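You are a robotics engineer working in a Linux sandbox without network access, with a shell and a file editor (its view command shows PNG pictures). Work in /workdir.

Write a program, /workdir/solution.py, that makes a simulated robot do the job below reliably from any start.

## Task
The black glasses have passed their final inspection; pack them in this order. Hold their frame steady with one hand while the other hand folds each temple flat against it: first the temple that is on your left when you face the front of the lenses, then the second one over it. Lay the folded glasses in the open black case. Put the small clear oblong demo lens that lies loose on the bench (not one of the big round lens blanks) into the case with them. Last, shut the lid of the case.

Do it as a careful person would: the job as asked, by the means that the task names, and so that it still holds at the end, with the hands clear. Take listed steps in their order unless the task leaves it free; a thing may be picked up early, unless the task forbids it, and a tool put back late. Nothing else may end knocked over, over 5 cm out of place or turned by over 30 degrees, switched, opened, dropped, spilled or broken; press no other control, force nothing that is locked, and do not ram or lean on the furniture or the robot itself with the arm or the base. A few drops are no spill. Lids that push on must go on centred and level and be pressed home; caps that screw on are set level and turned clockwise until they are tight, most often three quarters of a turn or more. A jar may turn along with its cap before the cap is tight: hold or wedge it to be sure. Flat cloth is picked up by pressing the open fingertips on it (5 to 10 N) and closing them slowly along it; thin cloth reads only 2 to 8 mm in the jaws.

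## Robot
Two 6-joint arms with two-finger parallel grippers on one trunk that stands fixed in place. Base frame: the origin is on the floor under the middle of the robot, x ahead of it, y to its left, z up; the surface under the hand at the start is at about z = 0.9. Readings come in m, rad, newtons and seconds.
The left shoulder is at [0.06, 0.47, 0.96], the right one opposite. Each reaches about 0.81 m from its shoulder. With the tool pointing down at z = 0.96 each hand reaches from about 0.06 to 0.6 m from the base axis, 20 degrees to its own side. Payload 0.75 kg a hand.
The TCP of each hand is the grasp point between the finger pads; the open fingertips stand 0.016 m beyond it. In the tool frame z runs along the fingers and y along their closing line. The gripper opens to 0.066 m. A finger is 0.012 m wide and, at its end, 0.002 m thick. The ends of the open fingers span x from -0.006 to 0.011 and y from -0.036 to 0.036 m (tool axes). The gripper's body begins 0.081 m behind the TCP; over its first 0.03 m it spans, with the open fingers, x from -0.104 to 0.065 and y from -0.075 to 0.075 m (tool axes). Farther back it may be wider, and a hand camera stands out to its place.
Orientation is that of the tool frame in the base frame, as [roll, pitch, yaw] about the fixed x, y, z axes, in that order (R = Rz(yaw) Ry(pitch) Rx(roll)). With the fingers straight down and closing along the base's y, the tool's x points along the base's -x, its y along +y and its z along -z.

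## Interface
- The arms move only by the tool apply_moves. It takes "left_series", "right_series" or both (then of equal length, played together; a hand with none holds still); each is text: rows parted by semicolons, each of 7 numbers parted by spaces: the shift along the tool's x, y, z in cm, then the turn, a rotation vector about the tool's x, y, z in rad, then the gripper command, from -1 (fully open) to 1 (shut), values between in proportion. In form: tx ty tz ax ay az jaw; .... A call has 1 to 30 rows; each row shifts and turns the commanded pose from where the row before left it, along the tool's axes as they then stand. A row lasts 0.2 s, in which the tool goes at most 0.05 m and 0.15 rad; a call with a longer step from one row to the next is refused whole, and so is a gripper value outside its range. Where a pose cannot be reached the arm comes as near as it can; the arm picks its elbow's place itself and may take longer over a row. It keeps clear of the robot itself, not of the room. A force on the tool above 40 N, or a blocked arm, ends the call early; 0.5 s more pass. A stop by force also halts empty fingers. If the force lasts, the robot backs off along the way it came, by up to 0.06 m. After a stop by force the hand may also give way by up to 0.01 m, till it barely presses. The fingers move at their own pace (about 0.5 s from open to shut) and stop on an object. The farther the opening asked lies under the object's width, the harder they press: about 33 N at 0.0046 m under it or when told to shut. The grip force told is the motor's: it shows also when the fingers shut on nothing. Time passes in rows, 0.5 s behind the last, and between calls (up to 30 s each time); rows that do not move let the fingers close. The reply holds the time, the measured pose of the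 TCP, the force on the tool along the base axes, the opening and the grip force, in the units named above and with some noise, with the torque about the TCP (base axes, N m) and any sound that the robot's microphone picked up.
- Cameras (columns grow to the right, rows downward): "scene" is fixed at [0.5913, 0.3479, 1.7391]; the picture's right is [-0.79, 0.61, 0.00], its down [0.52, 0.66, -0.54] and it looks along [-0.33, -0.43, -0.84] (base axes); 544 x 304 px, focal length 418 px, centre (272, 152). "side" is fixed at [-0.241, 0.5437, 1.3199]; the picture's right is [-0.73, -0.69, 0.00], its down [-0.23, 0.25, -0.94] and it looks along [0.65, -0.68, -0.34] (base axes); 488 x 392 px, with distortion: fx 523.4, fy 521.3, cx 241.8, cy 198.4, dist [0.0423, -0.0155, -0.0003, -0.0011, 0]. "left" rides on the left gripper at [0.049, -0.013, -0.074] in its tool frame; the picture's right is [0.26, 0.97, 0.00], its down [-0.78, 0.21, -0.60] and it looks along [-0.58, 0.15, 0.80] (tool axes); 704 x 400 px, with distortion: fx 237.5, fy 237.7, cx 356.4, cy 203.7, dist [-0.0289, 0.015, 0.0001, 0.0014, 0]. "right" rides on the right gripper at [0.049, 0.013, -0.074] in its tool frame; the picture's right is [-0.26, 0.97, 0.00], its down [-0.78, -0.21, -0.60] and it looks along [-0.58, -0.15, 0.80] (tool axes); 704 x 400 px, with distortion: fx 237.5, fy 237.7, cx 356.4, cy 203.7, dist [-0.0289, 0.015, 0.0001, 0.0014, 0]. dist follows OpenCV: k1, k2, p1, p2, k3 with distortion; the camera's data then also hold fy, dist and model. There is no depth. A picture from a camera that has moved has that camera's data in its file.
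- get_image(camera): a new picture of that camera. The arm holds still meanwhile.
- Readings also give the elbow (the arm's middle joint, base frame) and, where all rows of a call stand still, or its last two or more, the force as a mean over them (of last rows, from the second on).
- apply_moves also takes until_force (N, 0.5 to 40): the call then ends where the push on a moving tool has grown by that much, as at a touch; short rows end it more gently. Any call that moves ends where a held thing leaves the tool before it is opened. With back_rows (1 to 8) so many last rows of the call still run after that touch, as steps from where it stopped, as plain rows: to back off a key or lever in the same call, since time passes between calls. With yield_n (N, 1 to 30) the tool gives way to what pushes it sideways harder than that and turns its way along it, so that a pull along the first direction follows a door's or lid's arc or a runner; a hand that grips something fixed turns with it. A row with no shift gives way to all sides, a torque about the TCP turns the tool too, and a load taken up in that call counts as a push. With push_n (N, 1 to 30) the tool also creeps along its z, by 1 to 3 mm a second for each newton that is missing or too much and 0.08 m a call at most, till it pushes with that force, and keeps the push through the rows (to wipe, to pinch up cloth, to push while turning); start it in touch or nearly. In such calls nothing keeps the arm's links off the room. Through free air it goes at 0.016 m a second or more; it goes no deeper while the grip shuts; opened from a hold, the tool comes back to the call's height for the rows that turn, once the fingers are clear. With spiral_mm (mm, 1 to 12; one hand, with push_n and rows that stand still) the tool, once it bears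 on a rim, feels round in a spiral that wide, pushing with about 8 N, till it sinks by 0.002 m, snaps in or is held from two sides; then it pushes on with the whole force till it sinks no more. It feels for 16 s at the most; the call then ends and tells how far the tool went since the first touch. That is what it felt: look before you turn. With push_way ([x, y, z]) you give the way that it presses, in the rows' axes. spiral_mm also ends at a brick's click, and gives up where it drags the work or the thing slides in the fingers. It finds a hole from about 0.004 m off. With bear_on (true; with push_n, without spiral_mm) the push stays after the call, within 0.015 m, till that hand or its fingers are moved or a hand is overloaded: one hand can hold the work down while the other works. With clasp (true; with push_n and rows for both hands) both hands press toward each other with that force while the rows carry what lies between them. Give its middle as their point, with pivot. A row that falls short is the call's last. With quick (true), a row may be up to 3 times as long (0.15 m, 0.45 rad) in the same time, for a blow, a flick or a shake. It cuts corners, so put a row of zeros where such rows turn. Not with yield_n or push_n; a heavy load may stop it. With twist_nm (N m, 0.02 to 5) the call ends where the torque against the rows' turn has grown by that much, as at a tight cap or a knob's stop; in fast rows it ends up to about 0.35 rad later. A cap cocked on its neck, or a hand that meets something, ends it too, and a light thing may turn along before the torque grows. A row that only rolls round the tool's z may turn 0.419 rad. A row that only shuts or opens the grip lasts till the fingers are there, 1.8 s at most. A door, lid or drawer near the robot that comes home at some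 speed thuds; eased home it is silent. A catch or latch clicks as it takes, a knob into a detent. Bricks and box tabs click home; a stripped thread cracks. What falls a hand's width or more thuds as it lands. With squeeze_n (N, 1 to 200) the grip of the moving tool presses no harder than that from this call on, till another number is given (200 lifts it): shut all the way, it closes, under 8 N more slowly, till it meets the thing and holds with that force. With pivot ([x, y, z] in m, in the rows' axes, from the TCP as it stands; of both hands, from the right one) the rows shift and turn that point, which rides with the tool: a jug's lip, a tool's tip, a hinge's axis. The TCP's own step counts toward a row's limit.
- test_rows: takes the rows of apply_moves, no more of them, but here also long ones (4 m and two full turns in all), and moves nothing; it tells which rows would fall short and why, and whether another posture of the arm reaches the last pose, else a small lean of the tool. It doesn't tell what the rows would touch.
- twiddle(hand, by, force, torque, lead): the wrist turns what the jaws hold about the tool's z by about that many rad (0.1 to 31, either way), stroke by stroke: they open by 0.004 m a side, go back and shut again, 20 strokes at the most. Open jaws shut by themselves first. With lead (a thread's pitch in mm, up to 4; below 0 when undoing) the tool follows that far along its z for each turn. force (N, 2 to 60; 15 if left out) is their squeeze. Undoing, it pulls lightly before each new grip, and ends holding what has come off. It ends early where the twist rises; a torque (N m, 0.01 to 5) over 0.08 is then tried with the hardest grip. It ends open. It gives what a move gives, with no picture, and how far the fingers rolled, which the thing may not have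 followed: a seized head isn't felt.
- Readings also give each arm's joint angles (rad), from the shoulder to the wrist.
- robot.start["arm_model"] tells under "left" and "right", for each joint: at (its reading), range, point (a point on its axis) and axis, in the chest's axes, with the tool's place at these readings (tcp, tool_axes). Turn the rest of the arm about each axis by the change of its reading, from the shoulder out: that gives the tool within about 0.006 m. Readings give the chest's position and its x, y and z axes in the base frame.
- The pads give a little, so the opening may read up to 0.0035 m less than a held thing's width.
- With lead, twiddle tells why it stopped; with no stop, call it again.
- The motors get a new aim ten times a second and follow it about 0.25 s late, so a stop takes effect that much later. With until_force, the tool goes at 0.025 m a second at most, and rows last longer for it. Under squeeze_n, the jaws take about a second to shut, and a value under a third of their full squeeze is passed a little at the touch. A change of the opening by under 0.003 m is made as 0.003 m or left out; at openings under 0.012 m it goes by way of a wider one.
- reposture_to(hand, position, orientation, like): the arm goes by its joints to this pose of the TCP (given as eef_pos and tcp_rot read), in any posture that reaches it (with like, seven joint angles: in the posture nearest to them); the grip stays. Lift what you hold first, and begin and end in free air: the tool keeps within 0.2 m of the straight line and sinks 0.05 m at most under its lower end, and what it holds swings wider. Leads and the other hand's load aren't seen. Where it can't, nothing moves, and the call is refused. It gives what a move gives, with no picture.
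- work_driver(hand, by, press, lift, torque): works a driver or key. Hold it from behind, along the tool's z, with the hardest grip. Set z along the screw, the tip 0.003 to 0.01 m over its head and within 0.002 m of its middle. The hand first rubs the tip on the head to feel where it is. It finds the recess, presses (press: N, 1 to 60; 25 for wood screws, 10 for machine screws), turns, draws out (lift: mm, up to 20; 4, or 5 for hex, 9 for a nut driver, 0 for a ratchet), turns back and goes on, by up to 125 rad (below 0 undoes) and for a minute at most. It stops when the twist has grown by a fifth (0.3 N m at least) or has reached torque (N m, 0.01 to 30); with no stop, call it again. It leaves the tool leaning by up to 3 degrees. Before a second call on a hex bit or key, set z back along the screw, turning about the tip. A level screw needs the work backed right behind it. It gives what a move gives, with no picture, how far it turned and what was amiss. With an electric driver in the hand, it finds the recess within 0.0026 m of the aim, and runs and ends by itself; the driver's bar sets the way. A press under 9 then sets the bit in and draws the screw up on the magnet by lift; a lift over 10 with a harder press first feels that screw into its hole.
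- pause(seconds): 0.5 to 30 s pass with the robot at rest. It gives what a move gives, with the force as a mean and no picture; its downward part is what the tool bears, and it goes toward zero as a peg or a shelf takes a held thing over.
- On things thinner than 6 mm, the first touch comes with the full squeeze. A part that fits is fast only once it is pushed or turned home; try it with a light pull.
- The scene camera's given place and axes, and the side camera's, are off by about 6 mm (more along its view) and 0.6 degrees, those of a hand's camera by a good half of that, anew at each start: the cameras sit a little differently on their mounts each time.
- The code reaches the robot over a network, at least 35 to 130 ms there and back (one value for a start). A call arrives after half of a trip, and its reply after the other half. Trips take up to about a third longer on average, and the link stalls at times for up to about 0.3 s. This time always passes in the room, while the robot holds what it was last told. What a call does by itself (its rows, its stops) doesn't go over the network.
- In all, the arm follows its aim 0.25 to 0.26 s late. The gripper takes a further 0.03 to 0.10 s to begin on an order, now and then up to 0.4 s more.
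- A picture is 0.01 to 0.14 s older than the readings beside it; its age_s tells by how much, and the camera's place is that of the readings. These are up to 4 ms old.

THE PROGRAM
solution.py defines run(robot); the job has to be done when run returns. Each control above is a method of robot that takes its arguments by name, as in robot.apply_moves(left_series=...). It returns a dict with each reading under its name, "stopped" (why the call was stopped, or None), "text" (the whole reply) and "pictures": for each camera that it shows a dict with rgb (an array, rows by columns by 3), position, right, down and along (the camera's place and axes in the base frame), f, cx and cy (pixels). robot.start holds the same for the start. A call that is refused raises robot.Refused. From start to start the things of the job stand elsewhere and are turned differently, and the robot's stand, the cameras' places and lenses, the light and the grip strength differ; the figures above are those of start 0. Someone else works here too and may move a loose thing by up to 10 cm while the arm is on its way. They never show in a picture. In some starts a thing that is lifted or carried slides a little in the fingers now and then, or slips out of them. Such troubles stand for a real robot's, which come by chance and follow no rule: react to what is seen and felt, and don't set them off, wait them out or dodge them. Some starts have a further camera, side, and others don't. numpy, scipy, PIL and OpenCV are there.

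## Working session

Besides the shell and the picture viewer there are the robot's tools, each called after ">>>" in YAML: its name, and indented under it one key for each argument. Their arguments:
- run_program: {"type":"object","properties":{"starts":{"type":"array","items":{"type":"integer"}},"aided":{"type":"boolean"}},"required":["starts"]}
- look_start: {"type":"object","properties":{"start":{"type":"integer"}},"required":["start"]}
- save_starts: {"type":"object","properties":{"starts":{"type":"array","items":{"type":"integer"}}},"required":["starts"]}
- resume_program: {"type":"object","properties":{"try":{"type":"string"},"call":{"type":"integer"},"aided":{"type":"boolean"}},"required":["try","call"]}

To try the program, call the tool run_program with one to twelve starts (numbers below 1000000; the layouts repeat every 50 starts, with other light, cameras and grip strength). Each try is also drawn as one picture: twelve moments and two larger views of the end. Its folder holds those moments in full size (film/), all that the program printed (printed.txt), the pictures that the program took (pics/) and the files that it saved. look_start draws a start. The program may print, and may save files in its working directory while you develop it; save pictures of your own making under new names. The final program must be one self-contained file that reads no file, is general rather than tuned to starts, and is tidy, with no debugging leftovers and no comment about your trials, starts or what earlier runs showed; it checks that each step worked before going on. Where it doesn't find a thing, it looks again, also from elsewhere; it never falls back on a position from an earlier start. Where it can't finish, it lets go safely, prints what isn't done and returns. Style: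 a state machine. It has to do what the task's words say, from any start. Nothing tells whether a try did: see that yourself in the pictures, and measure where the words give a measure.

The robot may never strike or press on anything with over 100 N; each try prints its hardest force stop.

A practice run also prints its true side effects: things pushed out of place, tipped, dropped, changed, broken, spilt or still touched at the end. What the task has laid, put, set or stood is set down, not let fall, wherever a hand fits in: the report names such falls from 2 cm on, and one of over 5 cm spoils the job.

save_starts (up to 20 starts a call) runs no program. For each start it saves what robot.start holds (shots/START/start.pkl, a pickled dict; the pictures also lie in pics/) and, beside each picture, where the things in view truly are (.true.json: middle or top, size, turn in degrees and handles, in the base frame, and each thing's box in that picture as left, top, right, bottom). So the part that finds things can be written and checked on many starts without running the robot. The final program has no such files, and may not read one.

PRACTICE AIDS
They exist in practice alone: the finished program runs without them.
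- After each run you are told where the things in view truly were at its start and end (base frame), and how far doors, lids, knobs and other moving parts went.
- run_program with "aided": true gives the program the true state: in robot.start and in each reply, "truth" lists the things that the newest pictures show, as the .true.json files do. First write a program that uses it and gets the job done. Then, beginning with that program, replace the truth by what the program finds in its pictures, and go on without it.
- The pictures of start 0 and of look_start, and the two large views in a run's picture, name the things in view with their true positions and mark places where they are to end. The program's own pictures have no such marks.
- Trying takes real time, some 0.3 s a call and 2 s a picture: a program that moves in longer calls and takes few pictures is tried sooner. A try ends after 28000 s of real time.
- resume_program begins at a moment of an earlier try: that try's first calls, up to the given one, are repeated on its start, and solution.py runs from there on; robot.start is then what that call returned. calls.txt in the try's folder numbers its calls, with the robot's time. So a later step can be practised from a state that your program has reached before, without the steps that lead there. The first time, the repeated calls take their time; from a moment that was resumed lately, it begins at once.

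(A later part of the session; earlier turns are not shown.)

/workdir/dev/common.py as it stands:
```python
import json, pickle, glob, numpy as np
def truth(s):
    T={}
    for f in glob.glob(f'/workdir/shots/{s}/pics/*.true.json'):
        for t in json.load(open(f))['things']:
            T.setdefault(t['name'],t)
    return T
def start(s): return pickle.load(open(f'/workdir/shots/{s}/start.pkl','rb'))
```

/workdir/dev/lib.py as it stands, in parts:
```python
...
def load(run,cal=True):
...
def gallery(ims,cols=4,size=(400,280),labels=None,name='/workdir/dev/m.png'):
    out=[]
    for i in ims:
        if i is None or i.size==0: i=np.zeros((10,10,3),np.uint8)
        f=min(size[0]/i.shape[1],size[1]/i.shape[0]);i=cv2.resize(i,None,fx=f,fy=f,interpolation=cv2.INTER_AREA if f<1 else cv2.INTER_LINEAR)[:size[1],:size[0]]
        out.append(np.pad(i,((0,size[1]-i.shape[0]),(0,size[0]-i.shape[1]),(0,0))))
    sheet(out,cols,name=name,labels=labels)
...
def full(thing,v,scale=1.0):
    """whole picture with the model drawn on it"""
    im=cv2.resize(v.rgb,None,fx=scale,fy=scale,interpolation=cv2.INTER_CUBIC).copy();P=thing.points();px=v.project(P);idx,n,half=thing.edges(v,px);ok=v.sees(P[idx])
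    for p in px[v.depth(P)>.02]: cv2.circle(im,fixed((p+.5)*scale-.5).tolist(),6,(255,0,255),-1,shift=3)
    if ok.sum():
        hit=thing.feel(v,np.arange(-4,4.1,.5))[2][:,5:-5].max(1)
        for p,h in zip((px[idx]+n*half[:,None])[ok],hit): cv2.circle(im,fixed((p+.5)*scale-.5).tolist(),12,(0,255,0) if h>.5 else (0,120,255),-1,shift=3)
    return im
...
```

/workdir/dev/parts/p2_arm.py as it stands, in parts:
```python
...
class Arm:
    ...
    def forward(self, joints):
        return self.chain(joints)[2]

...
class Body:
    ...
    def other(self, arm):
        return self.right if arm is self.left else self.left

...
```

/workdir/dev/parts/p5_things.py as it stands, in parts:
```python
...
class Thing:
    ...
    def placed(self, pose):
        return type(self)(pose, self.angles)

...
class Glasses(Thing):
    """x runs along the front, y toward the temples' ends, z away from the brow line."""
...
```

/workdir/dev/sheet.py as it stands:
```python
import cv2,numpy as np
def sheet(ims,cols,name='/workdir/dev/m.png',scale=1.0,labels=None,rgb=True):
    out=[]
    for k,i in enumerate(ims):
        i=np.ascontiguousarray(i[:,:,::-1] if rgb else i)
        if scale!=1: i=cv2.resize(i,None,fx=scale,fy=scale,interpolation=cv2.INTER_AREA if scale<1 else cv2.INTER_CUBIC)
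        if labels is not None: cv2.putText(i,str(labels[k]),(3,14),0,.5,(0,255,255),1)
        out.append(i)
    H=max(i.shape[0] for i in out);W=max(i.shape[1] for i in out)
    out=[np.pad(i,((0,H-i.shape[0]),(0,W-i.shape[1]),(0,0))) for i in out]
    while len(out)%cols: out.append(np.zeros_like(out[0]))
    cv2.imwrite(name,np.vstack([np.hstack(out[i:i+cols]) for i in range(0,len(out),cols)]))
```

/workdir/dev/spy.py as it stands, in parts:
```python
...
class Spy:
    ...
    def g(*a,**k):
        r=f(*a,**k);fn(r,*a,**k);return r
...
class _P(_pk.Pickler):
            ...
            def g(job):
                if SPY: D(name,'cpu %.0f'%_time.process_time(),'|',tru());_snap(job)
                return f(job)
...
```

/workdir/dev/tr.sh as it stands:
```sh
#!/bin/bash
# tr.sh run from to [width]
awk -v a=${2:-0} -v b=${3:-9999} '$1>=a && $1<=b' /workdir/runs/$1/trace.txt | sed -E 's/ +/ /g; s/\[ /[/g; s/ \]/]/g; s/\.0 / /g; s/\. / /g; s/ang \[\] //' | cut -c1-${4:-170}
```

>>> run_program:
  starts: [31,32,33,34,35,37,38,39]
  aided: true

```text
start 31: the program ran to its end; ended at 312 s after 196 calls; force stops 0; side effects: none; picture: runs/026_start31/film.png
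truly, at the start (base frame, m): glasses middle [0.259, -0.039, 0.918], turned -91.0 degrees; left temple middle [0.332, 0.029, 0.907], turned to 0.0 degrees (shut 0.0, open 89.0); right temple middle [0.329, -0.11, 0.907], turned to 0.0 degrees (shut 0.0, open 89.0); black glasses case top [0.316, 0.201, 0.903], turned 103.0 degrees; demo lens middle [0.299, -0.251, 0.902], turned -53.0 degrees; glasses case middle [0.314, 0.201, 0.915], turned 103.0 degrees; black case lid middle [0.241, 0.184, 0.946], turned to 138.0 degrees (shut 0.0, open 138.0); order card middle [0.541, -0.467, 1.148], turned -89.0 degrees; lens cloth middle [0.362, -0.575, 0.901], its own corners [[0.35, -0.501, 0.903], [0.298, -0.615, 0.902], [0.373, -0.647, 0.903], [0.423, -0.534, 0.9]], 97% lying open; used lens block middle [0.434, -0.605, 0.904], turned -90.0 degrees; spray button middle [0.57, 0.114, 0.982], slid to -0.0 (shut 0.0, open 0.005); lens spray middle [0.57, 0.114, 0.938], turned -90.0 degrees; lens envelope middle [0.548, 0.022, 0.9], turned -92.0 degrees; lid middle [0.656, 0.05, 1.037], turned -82.0 degrees; precision screwdriver middle [0.609, 0.072, 0.904], turned -29.0 degrees; rinse bottle middle [0.656, 0.05, 0.97], turned -82.0 degrees
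truly, at the end (base frame, m): glasses middle [0.335, 0.208, 0.921], turned 103.0 degrees; left temple middle [0.325, 0.204, 0.91], turned to 89.0 degrees (shut 0.0, open 89.0); right temple middle [0.32, 0.207, 0.91], turned to 85.2 degrees (shut 0.0, open 89.0); black glasses case top [0.326, 0.204, 0.903], turned 103.0 degrees; demo lens middle [0.309, 0.2, 0.911], turned -75.0 degrees; glasses case middle [0.325, 0.203, 0.915], turned 103.0 degrees; black case lid middle [0.325, 0.203, 0.944], turned to 0.2 degrees (shut 0.0, open 138.0); lens cloth middle [0.362, -0.575, 0.901], its own corners [[0.35, -0.501, 0.903], [0.298, -0.615, 0.902], [0.373, -0.647, 0.903], [0.423, -0.534, 0.9]], 97% lying open; order card middle [0.541, -0.467, 1.148], turned -89.0 degrees; paper towel middle [0.467, 0.641, 0.902], its own corners [[0.383, 0.753, 0.904], [0.374, 0.535, 0.901], [0.55, 0.527, 0.9], [0.56, 0.746, 0.9]], 100% lying open; spray button middle [0.57, 0.114, 0.982], slid to -0.0 (shut 0.0, open 0.005); lens spray middle [0.57, 0.114, 0.938], turned -90.0 degrees
truly, parts that move: left temple turns from 0 (shut) to 89 (open) degrees: 0 at the start, 0 to 89 on the way, 89 at the end; right temple turns from 0 (shut) to 89 (open) degrees: 0 at the start, 0 to 85.2 on the way, 85.2 at the end; black case lid turns from 0 (shut) to 138 (open) degrees: 138 at the start, 0.2 to 138 on the way, 0.2 at the end; spray button slides from 0 (shut) to 5 (open) mm: -0 at the start, -0 to -0 on the way, -0 at the end; pliers handle turns from 0 (shut) to 30 (open) degrees: 0 at the start, 0 to 0 on the way, 0 at the end
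TAKE_LENS: lost track of the demo lens: seen elsewhere
The glasses and the lens are packed.

start 32: the program ran to its end; ended at 353 s after 210 calls; force stops 0; side effects: none; picture: runs/026_start32/film.png
truly, at the start (base frame, m): glasses middle [0.369, -0.051, 0.918], turned -51.0 degrees; left temple middle [0.38, 0.048, 0.907], turned to 0.0 degrees (shut 0.0, open 89.0); right temple middle [0.468, -0.061, 0.907], turned to 0.0 degrees (shut 0.0, open 89.0); black glasses case top [0.5, 0.125, 0.903], turned -47.0 degrees; demo lens middle [0.423, -0.192, 0.902], turned -34.0 degrees; glasses case middle [0.501, 0.126, 0.915], turned -47.0 degrees; black case lid middle [0.557, 0.177, 0.946], turned to 138.0 degrees (shut 0.0, open 138.0); lens envelope middle [0.597, -0.12, 0.9], turned -92.0 degrees; spray button middle [0.62, 0.064, 0.982], slid to -0.0 (shut 0.0, open 0.005); lens envelope middle [0.598, -0.028, 0.9], turned -92.0 degrees; lens spray middle [0.62, 0.064, 0.938], turned -90.0 degrees
truly, at the end (base frame, m): glasses middle [0.495, 0.117, 0.921], turned -44.0 degrees; left temple middle [0.501, 0.126, 0.91], turned to 89.0 degrees (shut 0.0, open 89.0); right temple middle [0.507, 0.126, 0.91], turned to 85.2 degrees (shut 0.0, open 89.0); black glasses case top [0.501, 0.123, 0.903], turned -45.0 degrees; demo lens middle [0.513, 0.137, 0.911], turned 137.0 degrees; glasses case middle [0.502, 0.124, 0.915], turned -45.0 degrees; black case lid middle [0.502, 0.124, 0.944], turned to 0.2 degrees (shut 0.0, open 138.0); lens cloth middle [0.412, -0.625, 0.901], its own corners [[0.4, -0.551, 0.903], [0.348, -0.665, 0.902], [0.423, -0.697, 0.903], [0.472, -0.584, 0.9]], 97% lying open; order card middle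 [0.591, -0.517, 1.148], turned -89.0 degrees; paper towel middle [0.517, 0.59, 0.902], its own corners [[0.433, 0.703, 0.904], [0.424, 0.485, 0.901], [0.601, 0.477, 0.9], [0.61, 0.696, 0.9]], 100% lying open; used lens block middle [0.484, -0.655, 0.904], turned -90.0 degrees
truly, parts that move: left temple turns from 0 (shut) to 89 (open) degrees: 0 at the start, 0 to 89 on the way, 89 at the end; right temple turns from 0 (shut) to 89 (open) degrees: 0 at the start, 0 to 85.2 on the way, 85.2 at the end; black case lid turns from 0 (shut) to 138 (open) degrees: 138 at the start, 0.2 to 138 on the way, 0.2 at the end; spray button slides from 0 (shut) to 5 (open) mm: -0 at the start, -0 to -0 on the way, -0 at the end; pliers handle turns from 0 (shut) to 30 (open) degrees: 0 at the start, 0 to 0 on the way, 0 at the end
TAKE_LENS: a move was cut short: stopped in row 4 (right hand): the held thing left the tool; the commanded pose is now the measured one
RECOVER: lost track of the demo lens: slipped out of the fingers
The glasses and the lens are packed.

start 33: the program ran to its end; ended at 360 s after 209 calls; force stops 0; side effects: none; picture: runs/026_start33/film.png
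truly, at the start (base frame, m): glasses middle [0.36, -0.115, 0.918], turned -132.0 degrees; left temple middle [0.46, -0.11, 0.907], turned to 0.0 degrees (shut 0.0, open 89.0); right temple middle [0.367, -0.215, 0.907], turned to 0.0 degrees (shut 0.0, open 89.0); black glasses case top [0.428, 0.088, 0.903], turned -86.0 degrees; demo lens middle [0.407, -0.368, 0.902], turned -100.0 degrees; glasses case middle [0.43, 0.088, 0.915], turned -86.0 degrees; black case lid middle [0.505, 0.094, 0.946], turned to 138.0 degrees (shut 0.0, open 138.0); paper towel middle [0.517, 0.54, 0.902], its own corners [[0.433, 0.653, 0.904], [0.424, 0.435, 0.901], [0.601, 0.427, 0.9], [0.61, 0.646, 0.9]], 100% lying open; edger window middle [0.671, 0.547, 1.207], slid to -0.0 (shut 0.0, open 0.2); lens envelope middle [0.597, -0.17, 0.9], turned -92.0 degrees; spray button middle [0.62, 0.014, 0.982], slid to -0.0 (shut 0.0, open 0.005); lens envelope middle [0.598, -0.078, 0.9], turned -92.0 degrees
truly, at the end (base frame, m): glasses middle [0.431, 0.089, 0.921], turned 99.0 degrees; left temple middle [0.421, 0.085, 0.91], turned to 89.0 degrees (shut 0.0, open 89.0); right temple middle [0.416, 0.089, 0.91], turned to 85.2 degrees (shut 0.0, open 89.0); black glasses case top [0.418, 0.091, 0.903], turned -86.0 degrees; demo lens middle [0.405, 0.088, 0.911], turned -81.0 degrees; glasses case middle [0.42, 0.091, 0.915], turned -86.0 degrees; black case lid middle [0.419, 0.091, 0.944], turned to 0.2 degrees (shut 0.0, open 138.0); paper towel middle [0.517, 0.54, 0.902], its own corners [[0.433, 0.653, 0.904], [0.424, 0.435, 0.901], [0.601, 0.427, 0.9], [0.61, 0.646, 0.9]], 100% lying open; lens cloth middle [0.412, -0.675, 0.901], its own corners [[0.4, -0.601, 0.903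], [0.348, -0.715, 0.902], [0.423, -0.747, 0.903], [0.472, -0.634, 0.9]], 97% lying open
truly, parts that move: left temple turns from 0 (shut) to 89 (open) degrees: 0 at the start, 0 to 89 on the way, 89 at the end; right temple turns from 0 (shut) to 89 (open) degrees: 0 at the start, 0 to 85.2 on the way, 85.2 at the end; black case lid turns from 0 (shut) to 138 (open) degrees: 138 at the start, 0.2 to 138 on the way, 0.2 at the end; edger window slides from 0 (shut) to 200 (open) mm: -0 at the start, -0 to -0 on the way, -0 at the end; spray button slides from 0 (shut) to 5 (open) mm: -0 at the start, -0 to -0 on the way, -0 at the end; pliers handle turns from 0 (shut) to 30 (open) degrees: 0 at the start, 0 to 0 on the way, 0 at the end
The glasses and the lens are packed.

start 34: the program ran to its end; ended at 324 s after 190 calls; force stops 0; side effects: none; picture: runs/026_start34/film.png
truly, at the start (base frame, m): glasses middle [0.375, -0.023, 0.918], turned -72.0 degrees; left temple middle [0.421, 0.066, 0.907], turned to 0.0 degrees (shut 0.0, open 89.0); right temple middle [0.464, -0.067, 0.907], turned to 0.0 degrees (shut 0.0, open 89.0); black glasses case top [0.433, 0.196, 0.903], turned 95.0 degrees; demo lens middle [0.452, -0.152, 0.902], turned -82.0 degrees; glasses case middle [0.431, 0.196, 0.915], turned 95.0 degrees; black case lid middle [0.356, 0.189, 0.946], turned to 138.0 degrees (shut 0.0, open 138.0); lens cloth middle [0.462, -0.575, 0.901], its own corners [[0.45, -0.501, 0.903], [0.398, -0.615, 0.902], [0.473, -0.647, 0.903], [0.523, -0.534, 0.9]], 97% lying open; order card middle [0.641, -0.467, 1.148], turned -89.0 degrees; used lens block middle [0.534, -0.605, 0.904], turned -90.0 degrees; spray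 button middle [0.67, 0.114, 0.982], slid to -0.0 (shut 0.0, open 0.005)
truly, at the end (base frame, m): glasses middle [0.446, 0.199, 0.921], turned 95.0 degrees; left temple middle [0.435, 0.196, 0.91], turned to 89.0 degrees (shut 0.0, open 89.0); right temple middle [0.431, 0.2, 0.91], turned to 85.2 degrees (shut 0.0, open 89.0); black glasses case top [0.437, 0.196, 0.903], turned 95.0 degrees; demo lens middle [0.42, 0.194, 0.911], turned 96.0 degrees; glasses case middle [0.435, 0.196, 0.915], turned 95.0 degrees; black case lid middle [0.436, 0.196, 0.944], turned to 0.2 degrees (shut 0.0, open 138.0); lens cloth middle [0.462, -0.575, 0.901], its own corners [[0.45, -0.501, 0.903], [0.398, -0.615, 0.902], [0.473, -0.647, 0.903], [0.523, -0.534, 0.9]], 97% lying open; order card middle [0.641, -0.467, 1.148], turned -89.0 degrees; used lens block middle [0.534, -0.605, 0.904], turned -90.0 degrees
truly, parts that move: left temple turns from 0 (shut) to 89 (open) degrees: 0 at the start, 0 to 89 on the way, 89 at the end; right temple turns from 0 (shut) to 89 (open) degrees: 0 at the start, 0 to 85.2 on the way, 85.2 at the end; black case lid turns from 0 (shut) to 138 (open) degrees: 138 at the start, 0.2 to 138 on the way, 0.2 at the end; spray button slides from 0 (shut) to 5 (open) mm: -0 at the start, -0 to -0 on the way, -0 at the end; pliers handle turns from 0 (shut) to 30 (open) degrees: 0 at the start, 0 to 0 on the way, 0 at the end
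The glasses and the lens are packed.

start 35: the program ran to its end; ended at 332 s after 201 calls; force stops 0; side effects: none; picture: runs/026_start35/film.png
truly, at the start (base frame, m): glasses middle [0.404, -0.049, 0.918], turned -84.0 degrees; left temple middle [0.468, 0.028, 0.907], turned to 0.0 degrees (shut 0.0, open 89.0); right temple middle [0.482, -0.111, 0.907], turned to 0.0 degrees (shut 0.0, open 89.0); black glasses case top [0.379, 0.265, 0.903], turned 9.0 degrees; demo lens middle [0.461, -0.163, 0.902], turned 170.0 degrees; glasses case middle [0.379, 0.266, 0.915], turned 9.0 degrees; black case lid middle [0.367, 0.341, 0.946], turned to 138.0 degrees (shut 0.0, open 138.0); spray button middle [0.62, 0.114, 0.982], slid to -0.0 (shut 0.0, open 0.005); lens spray middle [0.62, 0.114, 0.938], turned -90.0 degrees; lens envelope middle [0.597, -0.07, 0.9], turned -92.0 degrees; lens envelope middle [0.598, 0.022, 0.9], turned -92.0 degrees
truly, at the end (base frame, m): glasses middle [0.379, 0.251, 0.921], turned 7.0 degrees; left temple middle [0.376, 0.261, 0.91], turned to 89.0 degrees (shut 0.0, open 89.0); right temple middle [0.38, 0.266, 0.91], turned to 85.1 degrees (shut 0.0, open 89.0); black glasses case top [0.38, 0.263, 0.903], turned 8.0 degrees; demo lens middle [0.375, 0.28, 0.91], turned 10.0 degrees; glasses case middle [0.38, 0.264, 0.915], turned 8.0 degrees; black case lid middle [0.38, 0.264, 0.944], turned to 0.2 degrees (shut 0.0, open 138.0); lens cloth middle [0.412, -0.575, 0.901], its own corners [[0.4, -0.501, 0.903], [0.348, -0.615, 0.902], [0.423, -0.647, 0.903], [0.472, -0.534, 0.9]], 97% lying open; order card middle [0.591, -0.467, 1.148], turned -89.0 degrees; used lens block middle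 [0.484, -0.605, 0.904], turned -90.0 degrees; paper towel middle [0.517, 0.64, 0.902], its own corners [[0.433, 0.753, 0.904], [0.424, 0.535, 0.901], [0.601, 0.527, 0.9], [0.61, 0.746, 0.9]], 100% lying open
truly, parts that move: left temple turns from 0 (shut) to 89 (open) degrees: 0 at the start, 0 to 89 on the way, 89 at the end; right temple turns from 0 (shut) to 89 (open) degrees: 0 at the start, 0 to 85.2 on the way, 85.1 at the end; black case lid turns from 0 (shut) to 138 (open) degrees: 138 at the start, 0.2 to 138 on the way, 0.2 at the end; spray button slides from 0 (shut) to 5 (open) mm: -0 at the start, -0 to -0 on the way, -0 at the end; pliers handle turns from 0 (shut) to 30 (open) degrees: 0 at the start, 0 to 0 on the way, 0 at the end; edger window slides from 0 (shut) to 200 (open) mm: -0 at the start, -0 to -0 on the way, -0 at the end
SET_DOWN: a move was cut short: stopped in row 4 (right hand): the held thing left the tool; the commanded pose is now the measured one
RECOVER: lost track of the demo lens: slipped out of the fingers
The glasses and the lens are packed.

start 37: the program ran to its end; ended at 349 s after 209 calls; force stops 1, the hardest at 40 N; side effects: none; picture: runs/026_start37/film.png
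truly, at the start (base frame, m): glasses middle [0.275, -0.036, 0.918], turned -94.0 degrees; left temple middle [0.35, 0.029, 0.907], turned to 0.0 degrees (shut 0.0, open 89.0); right temple middle [0.342, -0.11, 0.907], turned to 0.0 degrees (shut 0.0, open 89.0); black glasses case top [0.394, 0.224, 0.903], turned -174.0 degrees; demo lens middle [0.378, -0.211, 0.902], turned -154.0 degrees; glasses case middle [0.394, 0.222, 0.915], turned -174.0 degrees; black case lid middle [0.402, 0.147, 0.946], turned to 138.0 degrees (shut 0.0, open 138.0); order card middle [0.541, -0.467, 1.148], turned -89.0 degrees; lens cloth middle [0.362, -0.575, 0.901], its own corners [[0.35, -0.501, 0.903], [0.298, -0.615, 0.902], [0.373, -0.647, 0.903], [0.423, -0.534, 0.9]], 97% lying open; used lens block middle [0.434, -0.605, 0.904], turned -90.0 degrees; spray button middle [0.57, 0.114, 0.982], slid to -0.0 (shut 0.0, open 0.005); lens spray middle [0.57, 0.114, 0.938], turned -90.0 degrees; lens envelope middle [0.548, 0.022, 0.9], turned -92.0 degrees; lid middle [0.656, 0.05, 1.037], turned -82.0 degrees; precision screwdriver middle [0.609, 0.072, 0.904], turned -29.0 degrees; rinse bottle middle [0.656, 0.05, 0.97], turned -82.0 degrees
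truly, at the end (base frame, m): glasses middle [0.405, 0.212, 0.921], turned 3.0 degrees; left temple middle [0.402, 0.223, 0.91], turned to 89.0 degrees (shut 0.0, open 89.0); right temple middle [0.406, 0.227, 0.91], turned to 85.2 degrees (shut 0.0, open 89.0); black glasses case top [0.4, 0.229, 0.903], turned -175.0 degrees; demo lens middle [0.4, 0.241, 0.91], turned 4.0 degrees; glasses case middle [0.4, 0.227, 0.915], turned -175.0 degrees; black case lid middle [0.4, 0.228, 0.944], turned to 0.2 degrees (shut 0.0, open 138.0); lens cloth middle [0.362, -0.575, 0.901], its own corners [[0.35, -0.501, 0.903], [0.298, -0.615, 0.902], [0.373, -0.647, 0.903], [0.423, -0.534, 0.9]], 97% lying open; order card middle [0.541, -0.467, 1.148], turned -89.0 degrees; paper towel middle [0.467, 0.641, 0.902], its own corners [[0.383, 0.753, 0.904], [0.374, 0.535, 0.901], [0.55, 0.527, 0.9], [0.56, 0.746, 0.9]], 100% lying open; spray button middle [0.57, 0.114, 0.982], slid to -0.0 (shut 0.0, open 0.005); lens spray middle [0.57, 0.114, 0.938], turned -90.0 degrees
truly, parts that move: left temple turns from 0 (shut) to 89 (open) degrees: 0 at the start, 0 to 89 on the way, 89 at the end; right temple turns from 0 (shut) to 89 (open) degrees: 0 at the start, 0 to 85.3 on the way, 85.2 at the end; black case lid turns from 0 (shut) to 138 (open) degrees: 138 at the start, 0.2 to 138 on the way, 0.2 at the end; spray button slides from 0 (shut) to 5 (open) mm: -0 at the start, -0 to -0 on the way, -0 at the end; pliers handle turns from 0 (shut) to 30 (open) degrees: 0 at the start, 0 to 0 on the way, 0 at the end
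FOLD_FIRST: a move was cut short: stopped in row 4 (right hand): the force on the tool passed its limit at 40 N (the readings are from after the stop); the commanded pose is now the measured one
FOLD_SECOND: the temple does not lie flat
The glasses and the lens are packed.

start 38: the program ran to its end; ended at 436 s after 258 calls; force stops 0; side effects: none; picture: runs/026_start38/film.png
truly, at the start (base frame, m): glasses middle [0.456, -0.127, 0.918], turned -107.0 degrees; left temple middle [0.544, -0.081, 0.907], turned to 0.0 degrees (shut 0.0, open 89.0); right temple middle [0.504, -0.215, 0.907], turned to 0.0 degrees (shut 0.0, open 89.0); black glasses case top [0.556, 0.182, 0.903], turned -163.0 degrees; demo lens middle [0.517, -0.291, 0.902], turned -158.0 degrees; glasses case middle [0.557, 0.18, 0.915], turned -163.0 degrees; black case lid middle [0.579, 0.108, 0.946], turned to 138.0 degrees (shut 0.0, open 138.0)
truly, at the end (base frame, m): glasses middle [0.561, 0.167, 0.921], turned 17.0 degrees; left temple middle [0.556, 0.177, 0.91], turned to 89.0 degrees (shut 0.0, open 89.0); right temple middle [0.559, 0.182, 0.91], turned to 85.2 degrees (shut 0.0, open 89.0); black glasses case top [0.553, 0.182, 0.903], turned -163.0 degrees; demo lens middle [0.55, 0.194, 0.91], turned -160.0 degrees; glasses case middle [0.553, 0.18, 0.915], turned -163.0 degrees; black case lid middle [0.553, 0.181, 0.944], turned to 0.2 degrees (shut 0.0, open 138.0); paper towel middle [0.567, 0.54, 0.902], its own corners [[0.483, 0.653, 0.904], [0.474, 0.435, 0.901], [0.651, 0.427, 0.9], [0.66, 0.646, 0.9]], 100% lying open; lens cloth middle [0.462, -0.675, 0.901], its own corners [[0.45, -0.601, 0.903], [0.398, -0.715, 0.902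], [0.473, -0.747, 0.903], [0.522, -0.634, 0.9]], 97% lying open
truly, parts that move: left temple turns from 0 (shut) to 89 (open) degrees: 0 at the start, 0 to 89 on the way, 89 at the end; right temple turns from 0 (shut) to 89 (open) degrees: 0 at the start, 0 to 85.3 on the way, 85.2 at the end; black case lid turns from 0 (shut) to 138 (open) degrees: 138 at the start, 0.2 to 138 on the way, 0.2 at the end; spray button slides from 0 (shut) to 5 (open) mm: -0 at the start, -0 to -0 on the way, -0 at the end; pliers handle turns from 0 (shut) to 30 (open) degrees: 0 at the start, 0 to 0 on the way, 0 at the end; edger window slides from 0 (shut) to 200 (open) mm: -0 at the start, -0 to -0 on the way, -0 at the end
TAKE_GLASSES: a move was cut short: stopped in row 4 (left hand): the held thing left the tool; the commanded pose is now the measured one
RECOVER: lost track of the glasses: slipped out of the fingers
FOLD_FIRST: the temple does not lie flat
FOLD_FIRST: the temple does not lie flat
The glasses and the lens are packed.

start 39: the program ran to its end; ended at 345 s after 216 calls; force stops 0; side effects: none; picture: runs/026_start39/film.png
truly, at the start (base frame, m): glasses middle [0.377, -0.067, 0.918], turned -140.0 degrees; left temple middle [0.476, -0.076, 0.907], turned to 0.0 degrees (shut 0.0, open 89.0); right temple middle [0.37, -0.167, 0.907], turned to 0.0 degrees (shut 0.0, open 89.0); black glasses case top [0.456, 0.245, 0.903], turned -42.0 degrees; demo lens middle [0.424, -0.185, 0.902], turned -1.0 degrees; glasses case middle [0.457, 0.246, 0.915], turned -42.0 degrees; black case lid middle [0.507, 0.303, 0.946], turned to 138.0 degrees (shut 0.0, open 138.0); order card middle [0.591, -0.517, 1.148], turned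 -89.0 degrees; lens cloth middle [0.412, -0.625, 0.901], its own corners [[0.4, -0.551, 0.903], [0.348, -0.665, 0.902], [0.423, -0.697, 0.903], [0.473, -0.584, 0.9]], 97% lying open; used lens block middle [0.484, -0.655, 0.904], turned -90.0 degrees; spray button middle [0.62, 0.064, 0.982], slid to -0.0 (shut 0.0, open 0.005); lens spray middle [0.62, 0.064, 0.938], turned -90.0 degrees
truly, at the end (base frame, m): glasses middle [0.44, 0.231, 0.921], turned -44.0 degrees; left temple middle [0.446, 0.24, 0.91], turned to 89.0 degrees (shut 0.0, open 89.0); right temple middle [0.452, 0.24, 0.91], turned to 85.2 degrees (shut 0.0, open 89.0); black glasses case top [0.448, 0.237, 0.903], turned -43.0 degrees; demo lens middle [0.459, 0.25, 0.911], turned -42.0 degrees; glasses case middle [0.449, 0.238, 0.915], turned -43.0 degrees; black case lid middle [0.449, 0.237, 0.944], turned to 0.2 degrees (shut 0.0, open 138.0); lens cloth middle [0.412, -0.625, 0.901], its own corners [[0.4, -0.551, 0.903], [0.348, -0.665, 0.902], [0.423, -0.697, 0.903], [0.473, -0.584, 0.9]], 97% lying open; order card middle [0.591, -0.517, 1.148], turned -89.0 degrees; paper towel middle [0.517, 0.591, 0.902], its own corners [[0.433, 0.703, 0.904], [0.424, 0.485, 0.901], [0.6, 0.477, 0.9], [0.61, 0.696, 0.9]], 100% lying open
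truly, parts that move: left temple turns from 0 (shut) to 89 (open) degrees: 0 at the start, 0 to 89 on the way, 89 at the end; right temple turns from 0 (shut) to 89 (open) degrees: 0 at the start, 0 to 85.2 on the way, 85.2 at the end; black case lid turns from 0 (shut) to 138 (open) degrees: 138 at the start, 0.2 to 138 on the way, 0.2 at the end; spray button slides from 0 (shut) to 5 (open) mm: -0 at the start, -0 to -0 on the way, -0 at the end; pliers handle turns from 0 (shut) to 30 (open) degrees: 0 at the start, 0 to 0 on the way, 0 at the end; edger window slides from 0 (shut) to 200 (open) mm: -0 at the start, -0 to -0 on the way, -0 at the end
The glasses and the lens are packed.
```

```bash
cd /workdir/dev; ./tr.sh 026_start37 24 100 150 | sed 's/ lens \[.*//'; echo; ./tr.sh 026_start38 24 125 150| sed 's/ lens \[.*//'
```

```text
 24 22 found Case [401.8 222.8 914.8] rot [-0.3 0.2 -174.2] ang [137.1] sup 0.78/995
 24 22 found Glasses [282.9 -34.1 918.6] rot [-0.1 0.2 -93.5] ang [0.4 -0.3] sup 0.83/1237
 24 22 found Lens [384.8 -209.1 902.] rot [-0.2 0.2 -153.9] sup 0.71/448
 24 22 edge 0.26000000000000006
 24 22 TAKE_GLASSES cpu 16 | sses [275 -36 918] y-94 t0 l 0 r 0
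 24 22 errand left lean 0 
 27 51 track Glasses [283 -35.7 917.5] rot [0.1 0.1 -94.] ang [0.1 -0.3] sup 0.69/86 newest 0.69/86
 29 53 track Glasses [282.9 -35.8 916.] rot [0.2 0.2 -94.1] ang [-0.3 -0.3] sup 0.74/139 newest 0.72/53
 32 57 grasp left 0.0070
 34 58 load Glasses [37.8 -4.2 18.3] rot [180 0 -5.] ang [-0.3 -0.3] sup 0.35/38 w 0.0070 err [7 1 -4.] tilt 0/0
 34 58 FOLD_FIRST cpu 19 | sses [275 -37 951] y-94 t0 l 0.1 r 0.1
 36 63 load Glasses [37.8 -4.2 18.3] rot [180 0 -5.] ang [-0.3 -0.3] sup -0.06/38 w 0.0068 err [10 14 13.] tilt 50/38
 37 63 temple Glasses [37.8 -4.2 18.3] rot [180 0 -5.] ang [0 -0.3] sup 0.00/0 | sses [341 4 940] y163 t50 l 0.1 r 0.5
 42 75 temple Glasses [37.8 -4.2 18.3] rot [180 0 -5.] ang [0 -0.3] sup 0.00/0 | sses [355 13 936] y166 t53 l 13.9 r 0.3
 43 77 STOPPED stopped in row 4 (right hand): the force on the tool passed its limit at 40 N (the readings are from after the stop); the commanded pos
 43 77 PRINT FOLD_FIRST: a move was cut short: stopped in row 4 (right hand): the force on the tool passed its limit at 40 N (the readings are from af
 43 77 RECOVER cpu 21 | sses [367 23 934] y167 t58 l 11.4 r 2.8
 45 79 load Glasses [37.8 -4.2 18.3] rot [180 0 -5.] ang [0 -0.3] sup 0.02/29 w 0.0075 err [11 14 10.] tilt 49/37
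 45 79 FOLD_FIRST cpu 21 | sses [365 22 935] y165 t49 l 13.5 r 0.7
 48 85 load Glasses [36.2 -7.5 19.8] rot [-178.4 -11.5 -6.4] ang [-0.2 -0.3] sup 0.55/35 w 0.0069 err [9 8 12.] tilt 46/39
 49 85 temple Glasses [36.2 -7.5 19.8] rot [-178.4 -11.5 -6.4] ang [0 -0.3] sup 0.00/0 | sses [333 27 937] y159 t46 l 0.4 r -0
 55 97 temple Glasses [36.2 -7.5 19.8] rot [-178.4 -11.5 -6.4] ang [68 -0.3] sup 0.00/0 | sses [332 27 938] y159 t45 l 66.5 r -0
 57 100 temple Glasses [36.2 -7.5 19.8] rot [-178.4 -11.5 -6.4] ang [89 -0.3] sup 0.00/0 | sses [332 28 938] y159 t45 l 85.3 r -0
 59 102 temple Glasses [36.2 -7.5 19.8] rot [-178.4 -11.5 -6.4] ang [87 -0.3] sup 0.00/0 | sses [332 28 938] y159 t45 l 84.4 r -0
 59 102 FOLD_SECOND cpu 24 | sses [332 28 938] y159 t45 l 84.4 r -0
 60 102 load Glasses [36.2 -7.5 19.8] rot [-178.4 -11.5 -6.4] ang [87 -0.3] sup 0.49/43 w 0.0070 err [10 7 11.] tilt 45/39
 61 102 temple Glasses [36.2 -7.5 19.8] rot [-178.4 -11.5 -6.4] ang [87 0.] sup 0.00/0 | sses [331 28 939] y159 t45 l 84.4 r -0
 68 126 temple Glasses [36.2 -7.5 19.8] rot [-178.4 -11.5 -6.4] ang [87 0.] sup 0.00/0 | sses [331 27 942] y159 t45 l 85.2 r 56.9
 70 128 temple Glasses [36.2 -7.5 19.8] rot [-178.4 -11.5 -6.4] ang [87 66.5] sup 0.00/0 | sses [331 27 942] y159 t45 l 86.4 r 65.7
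 72 131 temple Glasses [36.2 -7.5 19.8] rot [-178.4 -11.5 -6.4] ang [87 0.] sup 0.00/0 | sses [331 27 942] y159 t45 l 86.5 r 64.2
 72 131 PRINT FOLD_SECOND: the temple does not lie flat
 72 131 RECOVER cpu 27 | sses [331 27 942] y159 t45 l 86.5 r 64.2
 73 131 load Glasses [36.2 -7.5 19.8] rot [-178.4 -11.5 -6.4] ang [87 0.] sup 0.28/43 w 0.0069 err [9 8 12.] tilt 45/39
 73 131 FOLD_SECOND cpu 27 | sses [331 27 942] y159 t45 l 86.5 r 64.2
 77 144 load Glasses [36.2 -7.5 19.8] rot [-178.4 -11.5 -6.4] ang [87 0.] sup 0.26/43 w 0.0069 err [10 6 13.] tilt 39/37
 78 144 temple Glasses [36.2 -7.5 19.8] rot [-178.4 -11.5 -6.4] ang [87 67.] sup 0.00/0 | sses [319 23 954] y164 t39 l 86.9 r 64.4
 84 158 temple Glasses [36.2 -7.5 19.8] rot [-178.4 -11.5 -6.4] ang [87 76.5] sup 0.00/0 | sses [319 21 954] y164 t39 l 87.6 r 74.3
 86 160 temple Glasses [36.2 -7.5 19.8] rot [-178.4 -11.5 -6.4] ang [87 84.5] sup 0.00/0 | sses [319 21 954] y164 t39 l 88.6 r 82.9
 88 162 temple Glasses [36.2 -7.5 19.8] rot [-178.4 -11.5 -6.4] ang [87 85.] sup 0.00/0 | sses [319 21 954] y164 t39 l 88.7 r 83.2
 88 162 STOW_GLASSES cpu 30 | sses [319 21 954] y164 t39 l 88.7 r 83.2
 94 179 track Case [402.8 222.8 914.9] rot [-0.3 -0.1 -174.3] ang [137.] sup 0.68/280 newest 0.64/162
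 94 179 load Glasses [36.2 -7.5 19.8] rot [-178.4 -11.5 -6.4] ang [87 85.] sup 0.31/43 w 0.0069 err [1 -2 12.] tilt 25/28
 96 183 load Glasses [36.2 -7.5 19.8] rot [-178.4 -11.5 -6.4] ang [87 85.] sup 0.30/43 w 0.0069 err [8 7 13.] tilt 21/15
 96 183 track Case [402.3 223 915.] rot [-0.2 0.1 -173.9] ang [137.1] sup 0.58/61 newest 0.58/61
 99 186 load Glasses [36.2 -7.5 19.8] rot [-178.4 -11.5 -6.4] ang [87 85.] sup 0.06/43 w 0.0069 err [8 7 13.] tilt 21/15
 99 186 track Case [402.6 223.3 914.9] rot [-0.2 0.3 -173.9] ang [136.6] sup 0.60/98 newest 0.62/37

 24 22 found Case [558.9 179.5 916.2] rot [1.2 0.8 -162.8] ang [139.9] sup 0.71/1397
 24 22 found Glasses [457.4 -128.7 919.] rot [0.3 -0.1 -106.9] ang [0.3 -0.3] sup 0.91/1827
 24 22 found Lens [516.5 -292.8 903.9] rot [0.2 0.6 -158.5] sup 0.61/410
 24 22 edge 0.34
 24 22 TAKE_GLASSES cpu 18 | sses [456 -127 918] y-107 t0 l 0 r 0
 24 22 errand right lean 0 Glasses [400 -20 918.5] rot [0 0 -100.] ang [0.3 -0.3] sup 0.00/0
 27 48 track Glasses [457.4 -130 918.9] rot [0.5 0.7 -106.9] ang [0.2 0.2] sup 0.70/156 newest 0.70/156
 29 50 track Glasses [457.3 -130.3 918.8] rot [0.3 1 -107.] ang [0.1 0.4] sup 0.72/306 newest 0.72/148
 32 54 grasp right 0.0072
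 34 55 load Glasses [-31.8 -4.2 18.3] rot [180 0 5.] ang [0.1 0.4] sup 0.10/70 w 0.0072 err [0 -3 -1.] tilt 0/1
 34 55 SET_DOWN cpu 20 | sses [456 -129 947] y-106 t0 l 0.1 r 0.1
 36 58 load Glasses [-31.8 -4.2 18.3] rot [180 0 5.] ang [0.1 0.4] sup 0.11/70 w 0.0071 err [1 -2 -0.] tilt 3/4
 39 60 load Glasses [-31.8 -4.2 18.3] rot [180 0 5.] ang [0.1 0.4] sup 0.19/70 w 0.0071 err [0 -2 -1.] tilt 1/0
 44 66 track Glasses [403.6 -18.4 918.3] rot [0.9 -0.8 -99.5] ang [0.1 -0.1] sup 0.71/147 newest 0.71/147
 44 66 TAKE_GLASSES cpu 20 | sses [400 -19 918] y-99 t0 l 0.1 r 0.1
 44 66 errand left lean 12 
 47 75 track Glasses [401.5 -19.3 919.] rot [0.6 -0.2 -98.8] ang [-0.1 -0.1] sup 0.73/91 newest 0.73/91
 50 78 track Glasses [401.5 -19.6 920.] rot [0.5 0.3 -99.] ang [-0.2 -0.1] sup 0.76/161 newest 0.75/71
 56 85 grasp left 0.0070
 57 86 STOPPED stopped in row 4 (left hand): the held thing left the tool; the commanded pose is now the measured one
 57 86 PRINT TAKE_GLASSES: a move was cut short: stopped in row 4 (left hand): the held thing left the tool; the commanded pose is now the measured on
 57 86 RECOVER cpu 21 | sses [405 -13 918] y-101 t0 l 0.1 r 0.4
 58 86 lose Glasses [406 -12.8 951.1] rot [0.9 0.4 -98.7] ang [-0.2 -0.1] sup 0.00/0 slipped out of the fingers
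 58 86 PRINT RECOVER: lost track of the glasses: slipped out of the fingers
 58 86 RECOVER cpu 21 | sses [405 -13 918] y-101 t0 l 0.1 r 0.4
 64 96 found Glasses [405.7 -12.8 919.2] rot [0.1 -0.2 -101.2] ang [-0.2 0.2] sup 0.83/614
 64 96 TAKE_GLASSES cpu 21 | sses [405 -13 918] y-101 t0 l 0.1 r 0.4
 64 96 errand left lean 24 
 66 100 track Glasses [405.6 -12.1 919.2] rot [0.9 -0.1 -101.2] ang [-0.2 0.3] sup 0.82/109 newest 0.82/109
 73 107 track Glasses [405.5 -12.5 919.2] rot [1.4 0.1 -101.1] ang [-0.2 0.7] sup 0.81/196 newest 0.76/88
 77 112 grasp left 0.0072
 79 114 load Glasses [36.6 6 1.2] rot [178.1 -23.9 -175.1] ang [-0.2 0.6] sup 0.56/84 w 0.0072 err [1 3 4.] tilt 1/1
 79 114 FOLD_FIRST cpu 22 | sses [402 -1 940] y-101 t1 l 0.1 r -0
 81 118 load Glasses [36.5 5.4 -0.5] rot [178.2 -25 -175.1] ang [-0.2 0.8] sup 0.52/83 w 0.0072 err [3 2 4.] tilt 37/38
 82 118 temple Glasses [36.5 5.4 -0.5] rot [178.2 -25 -175.1] ang [0 0.8] sup 0.00/0 | sses [401 20 947] y170 t37 l 0.1 r 0
 88 130 temple Glasses [36.5 5.4 -0.5] rot [178.2 -25 -175.1] ang [79.5 0.8] sup 0.00/0 | sses [401 21 949] y170 t37 l 77.2 r -0
 90 133 temple Glasses [36.5 5.4 -0.5] rot [178.2 -25 -175.1] ang [89 0.8] sup 0.00/0 | sses [401 21 950] y170 t37 l 88.5 r -0
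 92 135 temple Glasses [36.5 5.4 -0.5] rot [178.2 -25 -175.1] ang [0 0.8] sup 0.00/0 | sses [401 21 950] y170 t37 l 88.9 r -0
 92 135 PRINT FOLD_FIRST: the temple does not lie flat
 92 135 RECOVER cpu 25 | sses [401 21 950] y170 t37 l 88.9 r -0
 93 135 load Glasses [36.5 5.4 -0.5] rot [178.2 -25 -175.1] ang [0 0.8] sup 0.43/83 w 0.0072 err [3 2 5.] tilt 37/38
 93 135 FOLD_FIRST cpu 25 | sses [401 21 950] y170 t37 l 88.9 r -0
 96 142 load Glasses [36.5 5.4 -0.5] rot [178.2 -25 -175.1] ang [0 0.8] sup 0.46/83 w 0.0072 err [4 1 5.] tilt 37/38
 97 142 temple Glasses [36.5 5.4 -0.5] rot [178.2 -25 -175.1] ang [0 0.8] sup 0.00/0 | sses [400 19 946] y154 t37 l 89 r -0
 104 156 temple Glasses [36.5 5.4 -0.5] rot [178.2 -25 -175.1] ang [0 0.8] sup 0.00/0 | sses [400 18 945] y154 t37 l 89 r -0
 106 158 temple Glasses [36.5 5.4 -0.5] rot [178.2 -25 -175.1] ang [0 0.8] sup 0.00/0 | sses [402 20 944] y154 t36 l 89 r -0
 108 160 temple Glasses [36.5 5.4 -0.5] rot [178.2 -25 -175.1] ang [0 0.8] sup 0.00/0 | sses [401 19 944] y154 t36 l 89 r -0
 108 160 PRINT FOLD_FIRST: the temple does not lie flat
 108 160 RECOVER cpu 29 | sses [401 19 944] y154 t36 l 89 r -0
 109 160 load Glasses [36.5 5.4 -0.5] rot [178.2 -25 -175.1] ang [0 0.8] sup 0.43/83 w 0.0072 err [4 1 5.] tilt 36/38
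 109 160 FOLD_FIRST cpu 29 | sses [401 19 944] y154 t36 l 89 r -0
 112 168 load Glasses [36.5 5.4 -0.5] rot [178.2 -25 -175.1] ang [0 0.8] sup 0.50/83 w 0.0072 err [3 1 5.] tilt 36/38
 113 168 temple Glasses [36.5 5.4 -0.5] rot [178.2 -25 -175.1] ang [89 0.8] sup 0.00/0 | sses [400 61 1027] y154 t36 l 89 r 0
 118 177 temple Glasses [36.5 5.4 -0.5] rot [178.2 -25 -175.1] ang [89 0.8] sup 0.00/0 | sses [400 61 1030] y154 t36 l 89 r 0
 120 179 temple Glasses [36.5 5.4 -0.5] rot [178.2 -25 -175.1] ang [89 0.8] sup 0.00/0 | sses [400 61 1031] y154 t36 l 89 r 0
 120 179 FOLD_SECOND cpu 32 | sses [400 61 1031] y154 t36 l 89 r 0
 121 179 load Glasses [36.5 5.4 -0.5] rot [178.2 -25 -175.1] ang [89 0.8] sup 0.42/95 w 0.0072 err [3 1 5.] tilt 36/38
 122 179 temple Glasses [36.5 5.4 -0.5] rot [178.2 -25 -175.1] ang [89 1.] sup 0.00/0 | sses [400 61 1031] y154 t36 l 89 r 0
```

```bash
cd /workdir/dev; cat > t_x.py <<'E'
from lib import *
ims=[];lab=[]
for run,ns in (('026_start37',(34,36,48,39,51,64)),('026_start38',(90,92,97))):
    L,b,V=load(run)
    for n in ns:
        v=min(V,key=lambda v:abs(v.n-n));f=[f for f in L['fits'] if f[1]=='load' and f[0]<=v.n][-1];g=Glasses(f[3],np.radians([v.truth['left temple']['now'],v.truth['right temple']['now']]))
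        tool=v.tool if v.arm is b.left else b.left.forward(v.other[1]+b.left.zero)
        ims.append(full(g.placed(tool@g.pose),v));lab.append(f'{run} {v.n} {v.arm.side}')
gallery(ims,3,(560,318),lab)
E
python3 t_x.py
```

```text
(no output)
```

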